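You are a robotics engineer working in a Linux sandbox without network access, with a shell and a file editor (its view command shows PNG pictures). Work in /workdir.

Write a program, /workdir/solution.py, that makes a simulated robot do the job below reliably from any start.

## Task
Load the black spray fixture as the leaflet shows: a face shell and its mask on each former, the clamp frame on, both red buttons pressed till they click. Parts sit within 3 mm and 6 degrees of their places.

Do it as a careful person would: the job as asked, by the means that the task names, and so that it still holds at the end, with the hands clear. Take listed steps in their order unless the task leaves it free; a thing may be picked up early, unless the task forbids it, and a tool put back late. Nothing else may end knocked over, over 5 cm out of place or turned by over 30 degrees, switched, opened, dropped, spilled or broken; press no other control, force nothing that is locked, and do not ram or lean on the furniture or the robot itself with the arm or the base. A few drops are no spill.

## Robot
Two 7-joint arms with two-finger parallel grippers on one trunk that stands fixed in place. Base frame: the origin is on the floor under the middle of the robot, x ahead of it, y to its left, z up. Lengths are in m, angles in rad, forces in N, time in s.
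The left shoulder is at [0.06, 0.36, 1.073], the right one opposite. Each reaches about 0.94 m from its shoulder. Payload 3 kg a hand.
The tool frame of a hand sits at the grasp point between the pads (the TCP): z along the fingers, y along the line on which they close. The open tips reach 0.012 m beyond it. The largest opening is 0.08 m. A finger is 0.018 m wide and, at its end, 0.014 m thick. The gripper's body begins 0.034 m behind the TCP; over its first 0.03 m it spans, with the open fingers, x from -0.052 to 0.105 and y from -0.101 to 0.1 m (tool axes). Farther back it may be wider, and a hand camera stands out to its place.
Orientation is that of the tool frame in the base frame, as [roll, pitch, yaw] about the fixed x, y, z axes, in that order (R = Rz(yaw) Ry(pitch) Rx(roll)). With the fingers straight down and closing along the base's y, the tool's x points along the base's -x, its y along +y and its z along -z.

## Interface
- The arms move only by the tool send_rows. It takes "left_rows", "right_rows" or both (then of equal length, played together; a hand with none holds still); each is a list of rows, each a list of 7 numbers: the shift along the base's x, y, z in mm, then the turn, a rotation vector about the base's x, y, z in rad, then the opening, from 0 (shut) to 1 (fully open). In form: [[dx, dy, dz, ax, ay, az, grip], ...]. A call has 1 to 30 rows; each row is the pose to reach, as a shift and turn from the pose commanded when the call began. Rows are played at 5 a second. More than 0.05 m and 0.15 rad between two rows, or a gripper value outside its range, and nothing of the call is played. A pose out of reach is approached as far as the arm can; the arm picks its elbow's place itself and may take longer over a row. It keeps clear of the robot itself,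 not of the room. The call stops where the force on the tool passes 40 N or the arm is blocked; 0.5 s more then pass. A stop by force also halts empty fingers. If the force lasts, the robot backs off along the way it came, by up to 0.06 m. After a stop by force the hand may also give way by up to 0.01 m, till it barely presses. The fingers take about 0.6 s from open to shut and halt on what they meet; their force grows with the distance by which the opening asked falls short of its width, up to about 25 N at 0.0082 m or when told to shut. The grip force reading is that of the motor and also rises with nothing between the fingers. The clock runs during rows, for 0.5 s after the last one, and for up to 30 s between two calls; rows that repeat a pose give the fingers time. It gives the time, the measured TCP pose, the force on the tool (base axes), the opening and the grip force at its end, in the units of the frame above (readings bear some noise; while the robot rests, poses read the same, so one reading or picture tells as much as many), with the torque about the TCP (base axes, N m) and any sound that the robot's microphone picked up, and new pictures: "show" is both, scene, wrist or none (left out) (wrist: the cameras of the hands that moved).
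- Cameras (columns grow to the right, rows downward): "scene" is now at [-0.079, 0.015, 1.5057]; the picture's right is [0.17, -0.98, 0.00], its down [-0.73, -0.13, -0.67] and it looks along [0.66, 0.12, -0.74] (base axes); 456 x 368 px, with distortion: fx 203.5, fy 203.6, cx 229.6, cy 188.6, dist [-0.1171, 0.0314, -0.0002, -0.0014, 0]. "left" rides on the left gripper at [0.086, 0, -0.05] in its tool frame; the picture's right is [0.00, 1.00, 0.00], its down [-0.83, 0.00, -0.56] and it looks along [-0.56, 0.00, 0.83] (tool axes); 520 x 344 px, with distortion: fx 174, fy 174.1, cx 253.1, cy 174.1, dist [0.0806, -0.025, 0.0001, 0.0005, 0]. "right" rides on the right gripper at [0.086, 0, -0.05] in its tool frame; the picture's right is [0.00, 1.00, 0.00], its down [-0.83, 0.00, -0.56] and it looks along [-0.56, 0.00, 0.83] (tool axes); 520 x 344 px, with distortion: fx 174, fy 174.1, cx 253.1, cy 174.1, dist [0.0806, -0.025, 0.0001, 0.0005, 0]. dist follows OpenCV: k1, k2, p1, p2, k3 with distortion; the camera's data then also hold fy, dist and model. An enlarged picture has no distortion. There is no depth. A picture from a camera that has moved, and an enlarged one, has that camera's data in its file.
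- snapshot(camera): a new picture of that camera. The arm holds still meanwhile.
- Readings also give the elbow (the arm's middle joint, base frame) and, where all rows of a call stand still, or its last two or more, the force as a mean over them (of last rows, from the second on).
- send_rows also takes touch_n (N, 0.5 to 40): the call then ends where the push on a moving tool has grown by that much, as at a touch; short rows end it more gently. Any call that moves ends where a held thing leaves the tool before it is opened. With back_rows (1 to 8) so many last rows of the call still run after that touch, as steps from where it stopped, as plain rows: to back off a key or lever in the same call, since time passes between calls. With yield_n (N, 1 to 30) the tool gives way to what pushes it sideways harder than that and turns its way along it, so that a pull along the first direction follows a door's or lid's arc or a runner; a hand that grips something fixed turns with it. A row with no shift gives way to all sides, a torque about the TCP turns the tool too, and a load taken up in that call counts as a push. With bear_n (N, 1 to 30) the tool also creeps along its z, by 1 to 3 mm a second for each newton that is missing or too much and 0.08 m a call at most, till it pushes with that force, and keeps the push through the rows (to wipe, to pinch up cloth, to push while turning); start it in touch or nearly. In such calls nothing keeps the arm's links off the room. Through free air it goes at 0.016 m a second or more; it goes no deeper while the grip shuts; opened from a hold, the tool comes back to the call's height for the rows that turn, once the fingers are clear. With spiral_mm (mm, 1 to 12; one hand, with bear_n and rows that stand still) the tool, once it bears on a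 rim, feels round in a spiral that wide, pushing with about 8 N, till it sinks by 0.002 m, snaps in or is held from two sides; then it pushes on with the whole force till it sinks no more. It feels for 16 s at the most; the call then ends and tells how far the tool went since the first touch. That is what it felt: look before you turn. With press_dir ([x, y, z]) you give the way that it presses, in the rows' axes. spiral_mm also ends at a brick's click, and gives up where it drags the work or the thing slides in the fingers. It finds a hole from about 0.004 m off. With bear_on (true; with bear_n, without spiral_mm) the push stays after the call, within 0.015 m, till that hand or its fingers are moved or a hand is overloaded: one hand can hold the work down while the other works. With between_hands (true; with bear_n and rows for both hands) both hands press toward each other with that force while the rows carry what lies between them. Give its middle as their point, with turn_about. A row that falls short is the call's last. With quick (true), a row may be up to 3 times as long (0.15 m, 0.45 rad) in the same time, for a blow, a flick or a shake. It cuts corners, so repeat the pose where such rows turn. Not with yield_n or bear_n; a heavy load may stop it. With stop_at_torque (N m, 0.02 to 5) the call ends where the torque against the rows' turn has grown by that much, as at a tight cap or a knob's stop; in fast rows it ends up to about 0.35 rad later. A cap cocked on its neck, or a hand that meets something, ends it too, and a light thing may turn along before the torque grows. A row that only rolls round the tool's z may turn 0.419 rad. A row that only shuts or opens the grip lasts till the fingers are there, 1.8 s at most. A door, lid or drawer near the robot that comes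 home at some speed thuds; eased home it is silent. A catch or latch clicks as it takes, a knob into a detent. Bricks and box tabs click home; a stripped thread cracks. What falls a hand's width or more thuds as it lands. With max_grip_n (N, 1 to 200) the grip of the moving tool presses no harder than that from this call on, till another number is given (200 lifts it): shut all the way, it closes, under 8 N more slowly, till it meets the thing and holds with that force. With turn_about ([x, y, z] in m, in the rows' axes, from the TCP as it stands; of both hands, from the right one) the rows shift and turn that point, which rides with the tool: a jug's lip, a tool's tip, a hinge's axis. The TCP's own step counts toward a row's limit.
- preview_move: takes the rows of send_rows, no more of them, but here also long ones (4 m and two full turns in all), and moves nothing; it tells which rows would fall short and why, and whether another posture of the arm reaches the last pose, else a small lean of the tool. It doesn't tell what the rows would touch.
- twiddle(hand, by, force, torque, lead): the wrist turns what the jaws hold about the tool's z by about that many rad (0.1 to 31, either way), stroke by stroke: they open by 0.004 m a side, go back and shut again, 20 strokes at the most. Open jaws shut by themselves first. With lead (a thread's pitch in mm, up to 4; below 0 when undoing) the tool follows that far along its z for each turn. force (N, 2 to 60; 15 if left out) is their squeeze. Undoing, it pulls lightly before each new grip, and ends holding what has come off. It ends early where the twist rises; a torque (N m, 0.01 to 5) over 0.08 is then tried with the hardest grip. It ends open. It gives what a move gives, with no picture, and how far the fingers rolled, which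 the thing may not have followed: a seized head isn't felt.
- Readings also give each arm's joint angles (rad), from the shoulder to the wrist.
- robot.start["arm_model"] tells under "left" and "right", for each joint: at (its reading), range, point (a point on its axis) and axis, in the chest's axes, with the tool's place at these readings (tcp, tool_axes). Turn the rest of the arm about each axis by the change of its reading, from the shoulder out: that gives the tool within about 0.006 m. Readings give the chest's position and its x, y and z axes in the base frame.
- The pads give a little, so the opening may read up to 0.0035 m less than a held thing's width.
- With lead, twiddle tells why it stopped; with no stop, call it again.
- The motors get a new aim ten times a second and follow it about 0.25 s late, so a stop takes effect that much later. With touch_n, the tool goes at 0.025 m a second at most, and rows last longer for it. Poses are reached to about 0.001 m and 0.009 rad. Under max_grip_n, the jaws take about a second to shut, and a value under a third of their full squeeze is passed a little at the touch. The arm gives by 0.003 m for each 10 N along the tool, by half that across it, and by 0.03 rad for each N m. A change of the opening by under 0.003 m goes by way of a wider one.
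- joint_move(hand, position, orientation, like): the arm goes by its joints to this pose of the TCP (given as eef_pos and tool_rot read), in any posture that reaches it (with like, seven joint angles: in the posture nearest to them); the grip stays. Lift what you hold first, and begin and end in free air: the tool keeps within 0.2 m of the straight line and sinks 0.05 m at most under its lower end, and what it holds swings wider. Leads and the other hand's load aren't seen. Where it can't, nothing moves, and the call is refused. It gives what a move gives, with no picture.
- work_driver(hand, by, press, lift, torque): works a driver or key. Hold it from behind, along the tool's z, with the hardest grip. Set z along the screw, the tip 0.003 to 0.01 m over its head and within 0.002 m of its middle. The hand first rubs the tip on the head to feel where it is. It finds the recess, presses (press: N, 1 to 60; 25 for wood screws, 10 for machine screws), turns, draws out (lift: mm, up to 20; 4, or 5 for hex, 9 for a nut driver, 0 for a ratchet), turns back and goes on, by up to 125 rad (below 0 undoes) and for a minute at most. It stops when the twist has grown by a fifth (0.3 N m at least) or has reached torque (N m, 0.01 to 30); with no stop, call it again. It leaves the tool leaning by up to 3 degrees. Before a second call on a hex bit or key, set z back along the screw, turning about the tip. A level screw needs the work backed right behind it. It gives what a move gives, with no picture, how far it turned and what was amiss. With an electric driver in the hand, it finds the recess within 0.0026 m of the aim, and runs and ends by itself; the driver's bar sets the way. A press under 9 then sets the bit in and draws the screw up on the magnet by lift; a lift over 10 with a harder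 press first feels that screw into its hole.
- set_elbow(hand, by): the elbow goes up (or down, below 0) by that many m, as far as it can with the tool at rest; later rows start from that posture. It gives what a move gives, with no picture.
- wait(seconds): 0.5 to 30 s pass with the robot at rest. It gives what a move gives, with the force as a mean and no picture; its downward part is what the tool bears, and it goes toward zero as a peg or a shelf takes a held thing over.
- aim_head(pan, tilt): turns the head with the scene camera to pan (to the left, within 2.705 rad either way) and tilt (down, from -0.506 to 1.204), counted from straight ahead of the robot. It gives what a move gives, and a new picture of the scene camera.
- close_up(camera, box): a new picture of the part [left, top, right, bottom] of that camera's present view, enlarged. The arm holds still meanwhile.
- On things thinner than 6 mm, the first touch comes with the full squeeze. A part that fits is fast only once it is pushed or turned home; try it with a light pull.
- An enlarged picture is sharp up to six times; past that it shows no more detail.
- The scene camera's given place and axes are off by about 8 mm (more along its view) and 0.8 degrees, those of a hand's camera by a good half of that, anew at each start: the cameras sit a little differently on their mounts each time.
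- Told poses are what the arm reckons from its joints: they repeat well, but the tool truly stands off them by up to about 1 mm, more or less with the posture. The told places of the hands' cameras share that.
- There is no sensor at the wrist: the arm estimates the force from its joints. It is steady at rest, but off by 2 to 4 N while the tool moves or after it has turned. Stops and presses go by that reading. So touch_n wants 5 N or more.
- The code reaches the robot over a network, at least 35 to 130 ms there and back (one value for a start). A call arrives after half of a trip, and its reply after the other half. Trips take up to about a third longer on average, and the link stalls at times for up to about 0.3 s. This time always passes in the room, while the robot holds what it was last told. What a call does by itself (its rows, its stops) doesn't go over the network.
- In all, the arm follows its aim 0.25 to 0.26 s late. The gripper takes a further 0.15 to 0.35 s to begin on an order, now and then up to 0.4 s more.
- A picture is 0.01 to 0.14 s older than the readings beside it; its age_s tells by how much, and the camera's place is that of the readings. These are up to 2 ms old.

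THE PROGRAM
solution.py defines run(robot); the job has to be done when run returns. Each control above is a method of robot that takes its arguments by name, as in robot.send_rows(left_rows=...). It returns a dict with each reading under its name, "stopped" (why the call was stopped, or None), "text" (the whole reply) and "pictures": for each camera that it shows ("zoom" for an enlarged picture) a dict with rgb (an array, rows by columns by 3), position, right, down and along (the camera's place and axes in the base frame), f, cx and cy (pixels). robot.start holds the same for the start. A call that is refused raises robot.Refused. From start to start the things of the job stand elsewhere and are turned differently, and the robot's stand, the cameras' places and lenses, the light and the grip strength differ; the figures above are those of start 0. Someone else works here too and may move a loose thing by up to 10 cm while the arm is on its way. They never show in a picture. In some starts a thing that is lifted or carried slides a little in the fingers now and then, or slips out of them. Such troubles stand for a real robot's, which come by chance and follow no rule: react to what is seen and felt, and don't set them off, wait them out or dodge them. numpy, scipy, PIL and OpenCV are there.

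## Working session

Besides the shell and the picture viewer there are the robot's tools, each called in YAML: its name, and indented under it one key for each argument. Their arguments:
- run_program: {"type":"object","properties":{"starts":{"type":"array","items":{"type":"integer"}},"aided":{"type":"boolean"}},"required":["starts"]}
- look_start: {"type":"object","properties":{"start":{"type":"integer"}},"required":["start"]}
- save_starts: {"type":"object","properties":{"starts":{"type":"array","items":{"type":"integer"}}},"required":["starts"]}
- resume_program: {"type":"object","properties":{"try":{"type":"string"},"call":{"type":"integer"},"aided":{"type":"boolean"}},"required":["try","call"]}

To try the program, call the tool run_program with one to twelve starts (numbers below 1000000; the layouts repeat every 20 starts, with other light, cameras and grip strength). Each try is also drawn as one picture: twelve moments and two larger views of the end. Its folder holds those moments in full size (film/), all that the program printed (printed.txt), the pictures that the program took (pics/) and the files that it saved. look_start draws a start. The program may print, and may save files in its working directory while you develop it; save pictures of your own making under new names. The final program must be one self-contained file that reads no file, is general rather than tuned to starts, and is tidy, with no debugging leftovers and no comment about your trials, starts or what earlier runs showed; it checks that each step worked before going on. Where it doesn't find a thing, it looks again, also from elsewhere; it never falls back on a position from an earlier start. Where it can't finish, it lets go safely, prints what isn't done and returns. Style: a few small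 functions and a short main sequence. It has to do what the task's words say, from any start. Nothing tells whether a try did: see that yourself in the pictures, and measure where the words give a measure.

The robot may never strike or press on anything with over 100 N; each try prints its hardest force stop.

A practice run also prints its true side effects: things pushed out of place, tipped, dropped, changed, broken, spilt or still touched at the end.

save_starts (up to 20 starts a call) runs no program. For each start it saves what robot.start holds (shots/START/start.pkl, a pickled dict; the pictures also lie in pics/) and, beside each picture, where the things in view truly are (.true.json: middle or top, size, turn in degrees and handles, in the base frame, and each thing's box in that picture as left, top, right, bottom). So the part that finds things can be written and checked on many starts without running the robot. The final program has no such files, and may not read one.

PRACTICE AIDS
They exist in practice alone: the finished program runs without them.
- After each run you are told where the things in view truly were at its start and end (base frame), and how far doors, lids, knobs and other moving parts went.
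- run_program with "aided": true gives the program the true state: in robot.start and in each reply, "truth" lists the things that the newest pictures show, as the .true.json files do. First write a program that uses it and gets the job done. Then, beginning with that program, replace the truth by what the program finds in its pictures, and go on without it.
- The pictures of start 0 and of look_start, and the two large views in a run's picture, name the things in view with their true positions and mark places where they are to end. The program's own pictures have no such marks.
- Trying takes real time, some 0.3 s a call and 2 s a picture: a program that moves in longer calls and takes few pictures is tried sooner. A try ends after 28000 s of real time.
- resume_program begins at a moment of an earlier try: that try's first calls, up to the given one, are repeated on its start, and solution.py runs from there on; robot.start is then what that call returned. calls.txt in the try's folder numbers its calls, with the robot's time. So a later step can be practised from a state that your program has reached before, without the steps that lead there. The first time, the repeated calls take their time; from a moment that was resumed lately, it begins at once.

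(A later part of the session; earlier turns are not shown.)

```bash
cd /workdir/dev; wc -l src/*.py; cat src/a_shapes.py src/b_vision.py
```

```text
  266 src/a_shapes.py
  160 src/b_vision.py
   86 src/c_arm.py
  152 src/d_bench.py
   83 src/e_parts.py
  177 src/f_handle.py
   68 src/g_job.py
  992 total
"""Load the spray fixture: face shells, masks, clamp frame and the two red buttons.

Things are found by fitting the edges of their shapes to pictures. A held part and the
fixture are measured in the same picture, so camera and arm errors cancel when it is seated.

Frames: z is up in all of them. The fixture's origin is the middle of its plate's top, with x
toward the formers' brows and y along the row. A seated part has the fixture's axes and its
origin at its foot. A hand's origin is the TCP, with y along the jaws and the camera at -x.
"""
from dataclasses import dataclass, replace
from functools import lru_cache
from itertools import product

import cv2
import numpy as np
from numpy.linalg import inv, norm
from scipy.ndimage import gaussian_filter1d, maximum_filter
from scipy.spatial import ConvexHull
from scipy.spatial.transform import Rotation

MM = 0.001


class Trouble(Exception):
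    """A step did not work."""


# ---------------------------------------------------------------- poses

def pose(place=(0, 0, 0), yaw=0.0, tilt=(0, 0)):
    T = np.eye(4)
    T[:3, :3] = (Rotation.from_rotvec([*tilt, 0]) * Rotation.from_rotvec([0, 0, yaw])).as_matrix()
    T[:3, 3] = place
    return T


def nudge(v):
    """The pose for a shift v[:3] and a rotation vector v[3:]."""
    T = pose(v[:3])
    T[:3, :3] = Rotation.from_rotvec(v[3:6]).as_matrix()
    return T


def raised(T, height):
    return pose((0, 0, height)) @ T


def backed(T, distance):
    return T @ pose((0, 0, distance))


def apply(T, points):
    return np.asarray(points) @ T[:3, :3].T + T[:3, 3]


def unit(v):
    return v / (norm(v, axis=-1, keepdims=True) + 1e-12)


def wrap(angle):
    return (angle + np.pi) % (2 * np.pi) - np.pi


def yaw_of(T):
    return np.arctan2(T[1, 0] - T[0, 1], T[0, 0] + T[1, 1])


def tilt_of(T):
    return Rotation.from_matrix((T @ pose(yaw=-yaw_of(T)))[:3, :3]).as_rotvec()[:2]


def apart(A, B):
    return norm(A[:2, 3] - B[:2, 3])


# ---------------------------------------------------------------- shapes (drawn in mm)

def circle(r, x=0, y=0):
    a = np.linspace(0, 2 * np.pi, 24, endpoint=False)
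    return np.c_[x + r * np.cos(a), y + r * np.sin(a)]


def rect(xs, ys):
    (x0, x1), (y0, y1) = sorted(xs), sorted(ys)
    return np.array([[x0, y0], [x1, y0], [x1, y1], [x0, y1]], float)


def face(r, y=0):
    """The outline of formers and shells: a triangle with corners of radius r."""
    side = np.pi / 2 + CHEEK
    corners = ((11.5, 9.7, 0, side), (-13.5, 0, side, 2 * np.pi - side), (11.5, -9.7, -side, 0))
    return np.array([(cx + r * np.cos(a), y + cy + r * np.sin(a))
                     for cx, cy, a0, a1 in corners for a in np.linspace(a0, a1, 7)])


def loft(*layers):
    """A convex solid through outlines at rising heights; a single layer is a drawn line."""
    return np.array([np.c_[outline, np.full(len(outline), z)] for outline, z in layers]) * MM


def prism(outline, z0, z1):
    return loft((outline, z0), (outline, z1))


def peg(r, x, y, height, chamfer, rise):
    return loft((circle(r, x, y), 0), (circle(r, x, y), height - rise), (circle(r - chamfer, x, y), height))


class Shape:
    """Convex solids and lines drawn on them, with sample points along all their edges."""

    def __init__(self, solids, lines=(), step=2 * MM):
        edges = []
        for number, S in enumerate([*solids, *lines]):
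            after, up = np.roll(S, -1, 1), np.broadcast_to([0, 0, 1.0], S[:1].shape)
            side = unit(np.cross(after[:-1] - S[:-1] + after[1:] - S[1:], S[1:] - S[:-1]))
            faces = np.concatenate([-up, side, up])
            for group in ((S, after, faces[:-1], faces[1:]), (S[:-1], S[1:], side, np.roll(side, 1, 1))):
                edges.append(np.insert(np.concatenate(group, 2).reshape(-1, 12), 12, number, 1))
        edges = np.vstack(edges)
        length = norm(edges[:, 3:6] - edges[:, :3], axis=1)
        count = np.ceil(length / step).astype(int).clip(1)
        along = np.concatenate([(np.arange(n) + 0.5) / n for n in count])[:, None]
        a, b, self.face1, self.face2, owner = np.split(np.repeat(edges, count, 0), [3, 6, 9, 12], 1)
        self.points, self.tangent, self.owner = a + along * (b - a), unit(b - a), owner[:, 0]
        self.weight = np.repeat(length / count, count) * np.where(self.owner < len(solids), 1, 3)
        self.sharp = (self.face1 * self.face2).sum(1) < 0.86
        self.corners = np.vstack([S.reshape(-1, 3) for S in solids])
        self.radius = norm(self.corners[:, :2], axis=1).max()
        self.inside = np.vstack([(0.6 * S + 0.4 * S.mean((0, 1))).reshape(-1, 3) for S in solids])
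        self.hulls = [np.unique(ConvexHull(S.reshape(-1, 3)).equations.round(6), axis=0) for S in solids]

    def hides(self, eye, points, owner=-1):
        """Which points lie behind one of the solids (other than their owner), seen from the eye."""
        hidden = np.zeros(len(points), bool)
        for number, H in enumerate(self.hulls):
            start, end = (p @ H[:, :3].T + H[:, 3] + 0.1 * MM for p in (eye, points))
            cross = start / (start - end + 1e-15)
            enter = np.where(start > end, cross, 0).max(1).clip(0)
            leave = np.where(start <= end, cross, 1).min(1).clip(None, 1)
            hidden |= (enter < leave) & (owner != number)
        return hidden

    def seen(self, eye):
        """The samples on creases and on the silhouette that the eye sees."""
        front1, front2 = ((f * (eye - self.points)).sum(1) > 0 for f in (self.face1, self.face2))
        i = np.flatnonzero((front1 != front2) | (front1 & self.sharp))
        return i[~self.hides(eye, self.points[i], self.owner[i])]

    def moved(self, A, B):
        """The longest way that a corner goes from pose A to pose B."""
        return norm(apply(A, self.corners) - apply(B, self.corners), axis=1).max()

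    def gap(self, points):
        """How far the nearest of these points is outside the solids, at least."""
        beyond = np.maximum(points - self.corners.max(0), self.corners.min(0) - points).max(1)
        near = points[beyond < 30 * MM]
        return min((near @ H[:, :3].T + H[:, 3]).max(1).min() for H in self.hulls) if len(near) else beyond.min()


CHEEK = np.arctan2(9.7, 25)            # slant of a shell's sides
FORMERS = (102, 34, -34, -102)         # y of the formers, from the left
POSTS = (152, -152)
BOTH = (1, -1)

FIXTURE = Shape(
    [prism(rect((-54.8, 54.8), (-169.6, 169.6)), -12, 0)]
    + [loft((face(9.5, y), 0), (face(9.5, y), 6.4), (face(7, y), 10.2)) for y in FORMERS]
    + [peg(r, x, y, 30, 1.2, 2.5) for y in FORMERS for r, x in ((4.1, 41), (2.7, -41))]
    + [peg(4, 0, y, 45, 1.3, 1.7) for y in POSTS])
BOOTH = Shape([prism(rect((0, 420), (0, 500)), 0, 310)], step=8 * MM)
LEAFLET = Shape(
    [loft((rect((0, 193), (-210, 210)), 0), (rect((144, 147), (-210, 210)), 265))],
    [np.array([[(0.48 * v - 1, y, 0.88 * v) for v, y in rect(vs, (y0, y0 + 100))]]) * MM
     for vs in ((6, 139), (139, 271)) for y0 in (-200, -100, 0, 100)], step=8 * MM)


@lru_cache(None)
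def hand_shape(opening_mm):
    """Fingers, gripper body, camera and wrist."""
    half, solids = opening_mm / 2, []
    for s in BOTH:
        tip, knee, root = (rect((-w, w), (s * (half + a), s * (half + b)))
                           for w, a, b in ((9, 0, 14.5), (10, 8, 15), (10.5, 12, 26.5)))
        solids += [prism(tip, -12, 7), loft((knee, 7), (root, 26)), prism(root, 26, 36)]
    solids += [loft((rect((-20, 20), (-101, 101)), 34), (rect((-32, 32), (-103, 103)), 125)),
               prism(rect((27, 52), (-17, 17)), 44, 90), prism(circle(52), 125, 300)]
    return Shape(solids, step=3 * MM)


CAMERA_BOX = Shape([prism(rect((-107, -68), (-16, 16)), 34, 75)], step=4 * MM)


def hand_points(opening):
    return np.vstack([hand_shape(round(opening / MM)).points, CAMERA_BOX.points])


def mask_shape(holes):
    solids = [prism(rect((-33.9, 33.9), (-26.1, 26.1)), 13.6, 14.8)]
    solids += [loft(*((rect((-30, 30), (s * 24.8, s * y)), z) for y, z in ((26.3, 2.5), (26.3, 13.7), (25.8, 14.65))))
               for s in BOTH]
    solids += [prism(circle(8, s * 41), 0, 22) for s in BOTH]
    bores = [loft((circle(4.3, 41), 22)), loft((circle(2.9, -41), 22))]
    return Shape(solids, bores + [loft((hole, 14.8)) for hole in holes])


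def tray_shape(dx, dy):
    """The rim and the paper liner of a tray with these half sizes."""
    def wall(half, length, axes):
        return [loft(*((rect((s * (half - a), s * (half - b)), (8 - length, length - 8))[::axes, ::axes], z)
                       for a, b, z in ((7, 7.6, 2), (0, 5, 14)))) for s in BOTH]

    return Shape(wall(dx, dy, 1) + wall(dy, dx, -1), [loft((rect((16 - dx, dx - 16), (16 - dy, dy - 16)), 4))], 4 * MM)


def grasps(spots, width, flaw=0.0, leans=(0,)):
    """Hand poses on a part at (x, y, z, yaw), each both ways round, with the width between the jaws."""
    return [(pose(np.array(at) * MM, yaw + flip) @ pose(tilt=(0, lean)), width * MM, flaw + 5 * abs(lean))
            for *at, yaw in spots for flip in (0, np.pi) for lean in leans]


@dataclass(eq=False)
class Kind:
    name: str
    count: int
    shape: Shape
    colour: tuple          # logarithms of red and of blue over green
    symmetry: int = 1      # turns about z that leave it the same
    lies_at: float = 0     # usual height of its foot over the bench when loose
    seat: float = 0        # height of its foot over the fixture's plate when seated
    stroke: float = 0      # way from meeting its pins, former or posts down to the seat
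    grasps: tuple = ()


SHELL = Kind(
    "face shell", 4,
    Shape([prism(face(12.4), 0, 13.2),
           loft((face(12.4), 13.2), (face(11.6), 15.3), (face(10.2), 16.5), (face(8), 17))]),
    colour=(0, 0), lies_at=4 * MM, stroke=10 * MM,
    grasps=grasps([(6.4, -s * 2, 16, s * CHEEK) for s in BOTH], 43) + grasps([(-1, 0, 16, np.pi / 2)], 50, 0.5)
    + grasps([(6.4, -s * 2, 23, s * CHEEK) for s in BOTH], 43, 3.5))
EYE_MASK = Kind(
    "brass eye mask", 2, mask_shape([circle(5.9, 9, s * 9) for s in BOTH]),
    colour=(0.17, -0.85), lies_at=4 * MM, seat=4.3 * MM, stroke=25.7 * MM,
    grasps=grasps([(0, s * 19.5, 19, np.pi / 2) for s in BOTH], 68, leans=(0, -0.2, 0.2))
    + grasps([(0, 0, 17, 0)], 52.6, 0.5) + grasps([(0, s * 19.5, 23.5, np.pi / 2) for s in BOTH], 68, 3.5))
MOUTH_MASK = replace(EYE_MASK, name="steel mouth mask", shape=mask_shape([circle(8.5, -10)]), colour=(0, 0))
FRAME = Kind(
    "clamp frame", 1,
    Shape([prism(rect((s * 22.6, s * 31), (-139.7, 139.7)), 0, 14) for s in BOTH]
          + [prism(rect((-22.6, 22.6), (s * 132, s * 139.7)), 0, 14) for s in BOTH]
          + [prism(circle(13, 0, y), 0, 14) for y in POSTS],
          [loft((circle(4.35, 0, y), 14)) for y in POSTS]),
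    colour=(-0.38, 0.33), symmetry=2, lies_at=12 * MM, seat=19 * MM, stroke=26 * MM,
    grasps=grasps([(0, 0, 15, np.pi / 2)], 62) + grasps([(s * 26.8, 0, 15, np.pi / 2) for s in BOTH], 8.4, 1))
BUTTON = Kind(
    "red button", 2, Shape([peg(12, 0, 0, 22, 3, 3)]),
    colour=(1.2, 0.1), symmetry=16, seat=34.5 * MM, stroke=10.5 * MM,
    grasps=grasps([(0, 0, 17, k * np.pi / 8) for k in range(8)], 24))
TRAYS = [Kind("tray", 1, tray_shape(*half), colour=(0.05, -1.0), symmetry=2) for half in ((95, 77.5), (130, 95))]
KINDS = (SHELL, EYE_MASK, MOUTH_MASK, FRAME, BUTTON, *TRAYS)

# What the leaflet shows, in its order: each part with the y of its place on the fixture.
STEPS = ([(SHELL, y) for y in FORMERS] + [(EYE_MASK, y) for y in FORMERS[:2]]
         + [(MOUTH_MASK, y) for y in FORMERS[2:]] + [(FRAME, 0)] + [(BUTTON, y) for y in POSTS])


# ---------------------------------------------------------------- seeing

WIDTHS = (2, 1.4, 1, 0.7, 0.5, 0.35, 0.25)


class View:
    """A picture with its camera's corrected pose, and the (shape, camera from shape) in the way."""

    def __init__(self, picture, correction=np.eye(4), blockers=()):
        self.rgb = picture["rgb"].astype(np.float32)
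        self.size = np.array(self.rgb.shape[1::-1])
        self.f, self.centre = picture["f"], np.array([picture["cx"], picture["cy"]])
        self.dist = picture.get("dist", (0, 0))[:2]
        self.told = pose(picture["position"])
        axes = np.array([picture[k] for k in ("right", "down", "along")]).T
        self.told[:3, :3] = Rotation.from_matrix(axes).as_matrix()
        self.pose, self.blockers = self.told @ correction, list(blockers)

    def pixels(self, points):
        """Where points given in the camera's frame show."""
        xy = points[..., :2] / np.maximum(points[..., 2:], 1e-4)
        r2 = np.minimum((xy ** 2).sum(-1, keepdims=True), 3.5)
        return xy * (1 + self.dist[0] * r2 + self.dist[1] * r2 ** 2) * self.f + self.centre

    def project(self, shape, T, most, others=()):
        """Evenly spread visible edge samples of a shape at T (camera from shape): index, pixel, direction."""
        i = shape.seen(inv(T)[:3, 3])
        uv = self.pixels(apply(T, shape.points[i]))
        i = i[((uv > 3) & (uv < self.size - 4)).all(1)]
        run = np.cumsum(shape.weight[i])
        if len(i):
            i = i[np.searchsorted(run, np.linspace(0, run[-1], min(most, len(i)), endpoint=False))]
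        for other, where in [*self.blockers, *((s, inv(self.pose) @ w) for s, w in others)]:
            i = i[~other.hides(inv(where)[:3, 3], apply(inv(where) @ T, shape.points[i]))]
        uv = self.pixels(apply(T, shape.points[i]))
        return i, uv, unit(self.pixels(apply(T, shape.points[i] + 0.1 * MM * shape.tangent[i])) - uv)

    def colour(self, shape, T):
        """The logarithms of red and of blue over green where a shape stands."""
        uv = self.pixels(apply(inv(self.pose) @ T, shape.inside)).clip(0, self.size - 1)
        red, green, blue = np.log(sample(self.rgb, uv[None])[0] + 6).T
        return np.median([red - green, blue - green], axis=1)


def sample(image, uv):
    flat = uv.reshape(len(uv), -1, 2).astype(np.float32)
    return cv2.remap(image, flat, None, cv2.INTER_LINEAR).reshape(*uv.shape[:-1], -1)


def doubled(direction):
    dx, dy = direction.T
    return np.c_[dx * dx - dy * dy, 2 * dx * dy]


def edge_field(view, blur):
    """Per pixel the edge's direction as (cos, sin) of twice its angle, of length 1 where it is clear."""
    smooth = cv2.GaussianBlur(view.rgb, (0, 0), blur)
    gx, gy = (cv2.Sobel(smooth, cv2.CV_32F, k, 1 - k) * blur / 8 for k in (1, 0))
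    faint = (0.015 * (smooth.mean(2) + 12)) ** 2
    field = np.dstack([(gy * gy - gx * gx).sum(2), (-2 * gx * gy).sum(2)])
    return field / ((gx * gx + gy * gy).sum(2) + faint)[..., None]


def search(view, shape, around, span, step, yaws, keep=1):
    """The poses within span (x, y) of a pose where the shape's edges best match an enlarged picture."""
    T = inv(view.pose) @ around
    field = edge_field(view, max(0.8, 0.5 * step * view.f / T[2, 3]))
    grid = np.stack(np.meshgrid(*(np.arange(-s, s + step, step) for s in span), 0), -1)[:, :, 0]
    lens = np.array([[view.f, 0, view.centre[0]], [0, view.f, view.centre[1]], [0, 0, 1]])
    shifts = (lens @ T[:3, :3] @ grid.reshape(-1, 3).T).astype(np.float32)
    scores = np.zeros((len(yaws), shifts.shape[1]))
    for score, yaw in zip(scores, yaws):
        i, _, direction = view.project(shape, T @ pose(yaw=yaw), 90)
        if len(i) > 15:
            points = (lens @ apply(T @ pose(yaw=yaw), shape.points[i]).T).astype(np.float32)
            u, v, w = (np.add.outer(shift, point) for shift, point in zip(shifts, points))
            met = cv2.remap(field, u / w, v / w, cv2.INTER_NEAREST)
            score[:] = met.reshape(len(u), -1) @ doubled(direction).ravel().astype(np.float32) / len(i)
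    best = scores.max(0).reshape(grid.shape[:2])
    peaks = np.flatnonzero(best == cv2.dilate(best, np.ones((9, 9))))
    peaks = peaks[np.argsort(-best.ravel()[peaks])][:keep]
    return [(best.flat[k], around @ pose(grid.reshape(-1, 3)[k], yaws[scores[:, k].argmax()])) for k in peaks]


def edges_across(view, uv, direction, reach):
    """Offsets (pixels) and strengths (0 to 1) of the edges met along each sample's normal."""
    steps, normal = np.arange(-reach - 3, reach + 4), direction[:, ::-1] * [1, -1]
    grid = (uv[:, None, None] + steps[:, None, None] * normal[:, None, None]
            + np.arange(-3, 4, 1.5)[:, None] * direction[:, None, None])
    profile = sample(view.rgb, grid.clip(0, view.size - 1)).mean(2)
    slope = norm(gaussian_filter1d(profile, 0.9, 1, order=1), axis=2)
    before, here, after = slope[:, 2:-4], slope[:, 3:-3], slope[:, 4:-2]
    offset = steps[3:-3] + np.clip(0.5 * (before - after) / (before - 2 * here + after - 1e-9), -0.5, 0.5)
    contrast = here / (profile[:, 3:-3].mean(2) + 12)
    return offset, ((here > before) & (here >= after)) * contrast ** 2 / (contrast ** 2 + 0.025 ** 2)


def fit(shape, views, placed, sigma, widths=WIDTHS, others=()):
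    """Find the x, within about sigma of 0, for which placed(x) (camera from shape, for each view)
    lays the shape on the pictures' edges. Edges count within the falling widths (mm).
    Also gives the share of the shape's edges that were found."""
    x, prior = np.zeros(len(sigma)), np.diag(np.array(sigma) ** -2.0)
    for width in np.array(widths) * MM:
        moved, rows = [placed(x + d) for d in 1e-5 * np.eye(len(x))], []
        for k, (view, T) in enumerate(zip(views, placed(x))):
            i, uv, direction = view.project(shape, T, 600, others)
            if len(i) > 10:
                scale = apply(T, shape.points[i])[:, 2:] / view.f
                normal = direction[:, ::-1] * [1, -1] * scale
                slopes = [((view.pixels(apply(m[k], shape.points[i])) - uv) * normal).sum(1) / 1e-5 for m in moved]
                offset, strength = edges_across(view, uv, direction, int(np.clip(2.5 * width / scale.mean(), 4, 50)))
                rows.append((np.transpose(slopes), offset * scale, strength, np.maximum(width, 0.7 * scale)))
        if not rows:
            return x, 0.0
        dx = np.zeros(len(x))
        for _ in range(8):
            H, g, found = prior.copy(), -prior @ x, []
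            for J, offset, strength, spread in rows:
                pull = strength * np.exp(-0.5 * ((offset - (J @ dx)[:, None]) / spread) ** 2)
                total = pull.sum(1)
                found.append(total / (total + 0.2))
                weighted = J.T * found[-1] / spread[:, 0] ** 2 * min(0.25, 12 / len(J))
                H, g = H + weighted @ J, g + weighted @ ((pull * offset).sum(1) / (total + 1e-9))
            dx = np.linalg.solve(H, g)
        x = x + dx
    return x, np.concatenate(found).mean()


def locate(shape, views, guess, sigma, widths=WIDTHS, others=()):
    """Refine a pose; sigma is its doubt across and along z (m) and in tilt and yaw (rad)."""
    x, found = fit(shape, views, lambda x: [inv(v.pose) @ guess @ nudge(x) for v in views],
                   np.repeat(sigma, (2, 1, 2, 1)), widths, others)
    return guess @ nudge(x), found


def match(view, shape, T, others=()):
    """How well the picture's edges run along those of the shape at T, up to 1."""
    T = inv(view.pose) @ T
    i, uv, direction = view.project(shape, T, 400, others)
    if len(i) < 15:
        return 0.0
    field = edge_field(view, max(1.0, 0.5 * MM * view.f / T[2, 3]))
    return (sample(field, uv[None])[0] * doubled(direction)).sum(1).mean()


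def zoom(robot, name, wide, points, correction, blockers=()):
    """An enlarged view of these points; wide is the camera's whole view as it stands."""
    uv = wide.pixels(apply(inv(wide.pose), points)).clip(0, wide.size)
    middle = (uv.min(0) + uv.max(0)) / 2
    half = np.clip(np.ptp(uv, axis=0) / 2 + 2, wide.size / 12, wide.size / 2)
    middle = middle.clip(half, wide.size - half)
    box = [int(v) for v in (*(middle - half), *(middle + half))]
    return View(robot.close_up(camera=name, box=box)["pictures"]["zoom"], correction, blockers)


def patch(T, dx, dy, dz=25 * MM):
    """The corners of a box that stands on a pose."""
    return apply(T, [(s * dx, t * dy, z) for s in BOTH for t in BOTH for z in (0, dz)])
```

```bash
cd /workdir/dev; cat src/c_arm.py src/d_bench.py src/e_parts.py
```

```text
# ---------------------------------------------------------------- arms

FULL_OPENING = 0.08
WRIST_RISE, WRIST_SETBACK, ARM_REACH = 0.207, 0.088, 0.705


class Arm:
    """One arm, with its hand's measured pose (at), the opening asked of its jaws, and its camera."""

    def __init__(self, robot, side):
        self.robot, self.side = robot, side
        model = robot.start["arm_model"][side]
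        self.shoulder = np.add(robot.start["chest position"], model["point"][0])
        self.roll_range = np.sort(np.multiply(model["range"][6], np.sign(model["axis"][6][2])))
        self.opening, self.clicks = FULL_OPENING, 0
        self.read(robot.start)
        self.wide = View(robot.start["pictures"][side])
        self.mount, self.correction = inv(self.at) @ self.wide.told, np.eye(4)

    def read(self, reply):
        self.at = pose(reply[self.side + "_eef_pos"])
        self.at[:3, :3] = Rotation.from_euler("xyz", reply[self.side + "_tool_rot"]).as_matrix() * [-1, 1, -1]
        self.width, self.force = reply[self.side + "_gripper_width"], np.array(reply[self.side + "_ft_force"])
        self.reply, self.clicks = reply, self.clicks + ("click" in reply["text"])

    def roll(self, T):
        """The bearing of a pose from the shoulder, and the wrist's roll that it needs."""
        dx, dy, _ = T[:3, 3] - self.shoulder
        bearing, middle = np.arctan2(dy, dx), self.roll_range.mean()
        return bearing, middle + wrap(yaw_of(T) - bearing - middle)

    def roll_margin(self, T):
        return np.ptp(self.roll_range) / 2 - abs(self.roll(T)[1] - self.roll_range.mean())

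    def stretch(self, T):
        """The distance from the shoulder to the wrist."""
        dx, dy, dz = apply(T, (0, 0, WRIST_RISE)) - self.shoulder
        return np.hypot(np.hypot(dx, dy) - WRIST_SETBACK, dz)

    def reaches(self, T):
        return 0.24 < self.stretch(T) < ARM_REACH and self.roll_margin(T) > -0.25

    def path(self, start, goals, step):
        """Poses at most a step apart that lead through the goals, turning the way the wrist can."""
        stops = [np.r_[T[:3, 3], sum(self.roll(T)), tilt_of(T)] for T in (start, *goals)]
        poses = []
        for a, b in zip(stops, stops[1:]):
            count = int(max(norm((b - a)[:3]) / step, norm((b - a)[3:]) / 0.13)) + 1
            poses += [pose(v[:3], v[3], v[4:]) for v in np.linspace(a, b, count + 1)[1:]]
        return poses

    def move(self, *goals, step=0.035, **options):
        """Go through the goals; False if the move was stopped or fell short."""
        poses = self.path(self.at, goals, step)
        for first in range(0, len(poses), 22):
            leg = poses[first:first + 22]
            rows = [[*((T - self.at)[:3, 3] / MM), *Rotation.from_matrix(T[:3, :3] @ self.at[:3, :3].T).as_rotvec(),
                     self.opening / FULL_OPENING] for T in leg]
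            self.read(self.robot.send_rows(**{self.side + "_rows": np.array(rows).tolist()}, **options))
            if self.reply["stopped"] or norm((self.at - leg[-1])[:3, 3]) > 10 * MM:
                return False
        return True

    def go(self, *goals, **options):
        if not self.move(*goals, **options):
            raise Trouble(f"the {self.side} arm was stopped ({self.reply['stopped']})")

    def settle(self, goal, radius):
        """Go to a nearby pose, taking up what the joints fall short by at this radius round the hand."""
        for _ in range(5):
            self.go(goal, step=8 * MM)
            miss = inv(self.at) @ goal
            if norm(miss[:2, 3]) + abs(yaw_of(miss)) * radius < 0.9 * MM:
                return

    def jaws(self, opening):
        self.opening = min(opening, FULL_OPENING)
        self.move(self.at)

    def look(self, points):
        """An enlarged view of these points from the hand's camera."""
        self.wide.pose = self.at @ self.mount @ self.correction
        fingers = (hand_shape(round(self.width / MM)), inv(self.mount @ self.correction))
        return zoom(self.robot, self.side, self.wide, points, self.correction, [fingers])


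# ---------------------------------------------------------------- the bench

FIRST_LOOK = pose((0.57, 0.05, 0.762))     # the middle of the arms' common reach, at bench height
CRUISE = FIRST_LOOK[2, 3] + 0.085          # a height of the TCP that clears the loaded fixture


@dataclass(eq=False)
class Part:
    kind: Kind
    pose: np.ndarray
    seated: bool = False


class Bench:
    """The robot and what it knows of the things before it."""

    def __init__(self, robot):
        self.robot = robot
        self.arms = [Arm(robot, "left"), Arm(robot, "right")]
        self.head, self.head_correction = None, np.eye(4)
        self.fixture, self.furniture, self.parts = None, [], []
        self.hold = None

    def on_bench(self, x, y, height=0.0, yaw=0.0):
        """A pose beside the fixture, at a height over the bench."""
        return self.fixture @ pose((x, y, height - 12 * MM), yaw)

    def places(self, kind, y):
        """The poses in which a part is seated at this y."""
        return [self.fixture @ pose((0, y * MM, kind.seat), 2 * np.pi * k / kind.symmetry) for k in range(kind.symmetry)]

    def sits(self, part, y):
        return any(part.kind.shape.moved(T, part.pose) < 3.5 * MM for T in self.places(part.kind, y))

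    def loose(self, kind):
        return [p for p in self.parts if p.kind is kind and not p.seated]

    def lacks(self, kind):
        return sum(p.kind is kind for p in self.parts) < kind.count

    def things(self, but=None):
        return [(FIXTURE, self.fixture)] + [(p.kind.shape, p.pose) for p in self.parts if p is not but]

    def seated(self, but=None):
        return [(p.kind.shape, p.pose) for p in self.parts if p.seated and p is not but]

    def overlook(self, points):
        """An enlarged view of these points from the head."""
        self.head.pose = self.head.told @ self.head_correction
        return zoom(self.robot, "scene", self.head, points, self.head_correction)


def clearance(hand, opening, things):
    points = apply(hand, hand_points(opening))
    return min((shape.gap(apply(inv(T), points)) for shape, T in things), default=1.0)


def rest_pose(arm):
    return pose(arm.shoulder + (0.27, np.sign(arm.shoulder[1]) * 0.12, 0.05))


def route(bench, arm, goal, height=0.0):
    """The stops on a way to a pose that crosses at no less than this height, clear of booth and leaflet."""
    start, end = (raised(T, max(0, height - T[2, 3])) for T in (arm.at, goal))
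    hub = np.array([*(arm.shoulder[:2] * (1, 0.5) + (0.42, 0)), min(start[2, 3], end[2, 3])])
    turned = [[], [pose(end[:3, 3], yaw_of(start))], [pose(start[:3, 3], yaw_of(end))],
              [pose(hub, yaw_of(start)), pose(hub, yaw_of(end))]]

    def room(via):
        poses = arm.path(start, [*via, end], 0.04)
        if not all(map(arm.reaches, poses[:-1])):
            return -1.0
        return min(20 * MM, *(clearance(T, FULL_OPENING, bench.furniture) for T in poses))

    return start, *max(turned, key=room), end, goal


def travel(bench, arm, goal):
    """Take the empty hand to a pose, over everything on the bench."""
    arm.go(*route(bench, arm, goal, CRUISE))


def park(bench, *arms):
    for arm in arms:
        if norm((arm.at - rest_pose(arm))[:3, 3]) > 0.02:
            travel(bench, arm, pose((0.42, np.sign(arm.shoulder[1]) * 0.27, 1.02)))
            arm.go(rest_pose(arm), step=0.045)
            arm.read(arm.robot.set_elbow(hand=arm.side, by=0.2))


def find_fixture(bench):
    """Turn the head to the bench and find the fixture roughly."""
    for pan, tilt in ((0.1, 0.83), (0.3, 0.7), (-0.1, 0.95)):
        bench.head = View(bench.robot.aim_head(pan=pan, tilt=tilt)["pictures"]["scene"])
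        view = bench.overlook(patch(FIRST_LOOK, 0.25, 0.4))
        guesses = search(view, FIXTURE, FIRST_LOOK, (0.2, 0.25), 4 * MM, np.radians(np.arange(-16, 17, 2)), 3)
        fits = [locate(FIXTURE, [view], T, (0.01, 0.02, 0.02, 0.03), (5, 4, 3, 2, 1.5, 1)) for _, T in guesses]
        T, found = max(fits, key=lambda f: f[1])
        if found > 0.55:
            ray = T[:3, 3] - view.pose[:3, 3]
            bench.fixture = pose(T[:3, 3] + ray * (FIRST_LOOK - T)[2, 3] / ray[2], yaw_of(T))
            return
    raise Trouble("the fixture was not found")


def find_furniture(bench):
    """Find the fume booth and the leaflet, which the hands have to keep clear of."""
    bench.furniture = []
    for shape, around, span, turn in ((BOOTH, bench.on_bench(-0.05, 0.5), (0.15, 0.15), 0),
                                      (LEAFLET, bench.on_bench(0.26, -0.08), (0.14, 0.22), 24)):
        near = shape.corners[shape.corners[:, 1] < 0.25]
        view = bench.overlook(np.vstack([apply(pose(c - around[:3, 3]) @ around, near) for c in patch(around, *span, 0)]))
        guesses = search(view, shape, around, span, 5 * MM, np.radians(np.arange(-turn, turn + 1, 2)), 3)
        T, found = max((locate(shape, [view], T, (0.01, 0.001, 0.002, 0.002 + turn / 800), (6, 4, 3, 2)) for _, T in guesses),
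                       key=lambda f: f[1])
        if found < 0.3:
            raise Trouble("the booth or the leaflet was not found")
        bench.furniture.append((shape, T))


def calibrate(bench):
    """View the fixture from several sides to find its pose and how each camera sits on its mount."""
    views, cameras = [], []
    for number, arm in enumerate(bench.arms):
        side = np.sign(arm.shoulder[1])
        for y, yaw, pitch, roll in ((-0.03, 0, 0, 0), (0.05, 1.2, 0, 0), (0.12, 0, 0.4, 0),
                                    (0.05, 0, 0, 0.35), (0.05, -1.2, 0, 0)):
            middle = bench.fixture @ pose((0, y * side, 0))
            travel(bench, arm, middle @ pose((-0.02, 0, 0), yaw * side, (roll * side, pitch)) @ pose((0, 0, 0.135)))
            views.append(arm.look(patch(middle, 0.07, 0.13)))
            cameras.append(number)
            if len(views) == 1:
                yaws = np.radians(np.arange(-4, 5))
                bench.fixture = search(views[0], FIXTURE, bench.fixture, (0.04, 0.04), 2 * MM, yaws)[0][1]
        park(bench, arm)
    guess, mount = bench.fixture, [5 * MM] * 3 + [0.01] * 3

    def placed(x):
        return [inv(v.told @ nudge(x[6 + 6 * k:])) @ guess @ nudge(x) for v, k in zip(views, cameras)]

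    x, found = fit(FIXTURE, views, placed, [0.01] * 3 + [1e-4, 1e-4, 0.02] + 2 * mount,
                   (7, 6, 5, 4, 3, 2, 1.5, 1, 0.7, 0.5, 0.4))
    if found < 0.55:
        raise Trouble("the hand cameras do not show the fixture")
    bench.fixture = guess @ nudge(x)
    for number, arm in enumerate(bench.arms):
        arm.correction = nudge(x[6 + 6 * number:])
    view = bench.overlook(patch(bench.fixture, 0.1, 0.21))
    rough = search(view, FIXTURE, bench.fixture, (0.05, 0.05), 3 * MM, np.radians(np.arange(-3, 4)))[0][1]
    seen, _ = locate(FIXTURE, [view], rough, (0.01, 0.02, 0.02, 0.02), (4, 3, 2, 1.5, 1, 0.7, 0.5))
    bench.head_correction = inv(view.told) @ bench.fixture @ inv(seen) @ view.pose


# ---------------------------------------------------------------- finding the parts

TILES = [(x, y) for x in (-0.14, 0.17) for y in (-0.29, 0.01, 0.31)]     # beside the fixture, covering the bench


def around(kind, T, margin):
    """The corners of a box that holds a part, with a margin."""
    return patch(T, *(kind.shape.corners[:, :2].max(0) + margin))


def has_colour(view, kind, T):
    return norm(view.colour(kind.shape, T) - kind.colour) < 0.45


def scan(view, kind, middle, span, step, keep):
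    """Scored poses within a span of the middle that have a part's edges and colour."""
    yaws = np.arange(0, 2 * np.pi / kind.symmetry, 1.5 * step / kind.shape.radius)
    return [hit for hit in search(view, kind.shape, middle, (span, span), step, yaws, keep) if has_colour(view, kind, hit[1])]


def spot(views, kind, guess, span, others=()):
    """The pose of a part within a span of a guess, or None."""
    guesses = [guess] + [T for _, T in scan(views[-1], kind, guess, span, 2 * MM, 2)]
    if kind in (EYE_MASK, MOUTH_MASK):
        guesses += [T @ pose(yaw=np.pi) for T in guesses[1:2]]
    fits = [locate(kind.shape, views, T, (5 * MM, 2 * MM, 0.02, 0.1), others=others)[0] for T in guesses]
    scores = [min(match(view, kind.shape, T, others) * has_colour(view, kind, T) for view in views) for T in fits]
    return fits[np.argmax(scores)] if max(scores) > 0.5 else None


def views_of(bench, arm, kind, points):
    """The hand's view of a part; the frame's ends are out of its sight, so the head looks too."""
    views = [arm.look(points)]
    if kind is FRAME:
        views.append(bench.overlook(points))
        views[1].blockers.append((hand_shape(round(arm.width / MM)), inv(views[1].pose) @ arm.at))
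    return views


def hand_view(bench, points):
    """A view of these points from the hand that is nearer to them."""
    middle = points.mean(0)
    arm = min(bench.arms, key=lambda a: norm(a.shoulder - middle))
    place = np.clip(middle, bench.on_bench(-0.2, -0.35, 0.22)[:3, 3], bench.on_bench(0.08, 0.28, 0.22)[:3, 3])
    park(bench, *(a for a in bench.arms if a is not arm))
    travel(bench, arm, pose(place))
    return arm.look(points)


def survey(bench, look):
    """Find the loose parts anew: at their last places or roughly in overviews, then each in a close view."""
    park(bench, *bench.arms)
    tiles = [(T, look(patch(T, 0.2, 0.21))) for T in (bench.on_bench(x, y) for x, y in TILES)]

    def hints(kind, last):
        yield from last
        step = 3 * MM if kind.shape.radius < 0.1 else 4.5 * MM
        hits = [hit for T, view in tiles for hit in scan(view, kind, raised(T, kind.lies_at), 0.16, step, 10)]
        yield from (T for _, T in sorted(hits, key=lambda hit: -hit[0])[:10])

    def is_new(kind, T):
        return T is not None and all(apart(T, p.pose) > 22 * MM for p in bench.parts if p.kind is kind)

    for kind in KINDS:
        last = bench.loose(kind)
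        bench.parts = [p for p in bench.parts if p not in last]
        guesses = hints(kind, [p.pose for p in last])
        while bench.lacks(kind) and (T := next(guesses, None)) is not None:
            if is_new(kind, T) and is_new(kind, T := spot([look(around(kind, T, 25 * MM))], kind, T, 8 * MM)):
                bench.parts.append(Part(kind, T))


def free_spot(bench, kind):
    """The barest place before the fixture, within reach of both arms."""
    park(bench, *bench.arms)
    spots = [bench.on_bench(x, y, 3 * MM) for x in (-0.13, -0.16, -0.19) for y in np.linspace(-0.16, 0.04, 11)]
    view = bench.overlook(np.vstack([around(kind, T, 40 * MM) for T in spots]))
    edges = norm(edge_field(view, 2.0), axis=2)
    dx, dy = kind.shape.corners[:, :2].max(0) + 30 * MM
    floor = np.reshape(np.meshgrid(np.linspace(-dx, dx, 40), np.linspace(-dy, dy, 40), 0), (3, -1)).T
    return min(spots, key=lambda T: sample(edges, view.pixels(apply(inv(view.pose) @ T, floor))[None]).mean())
```

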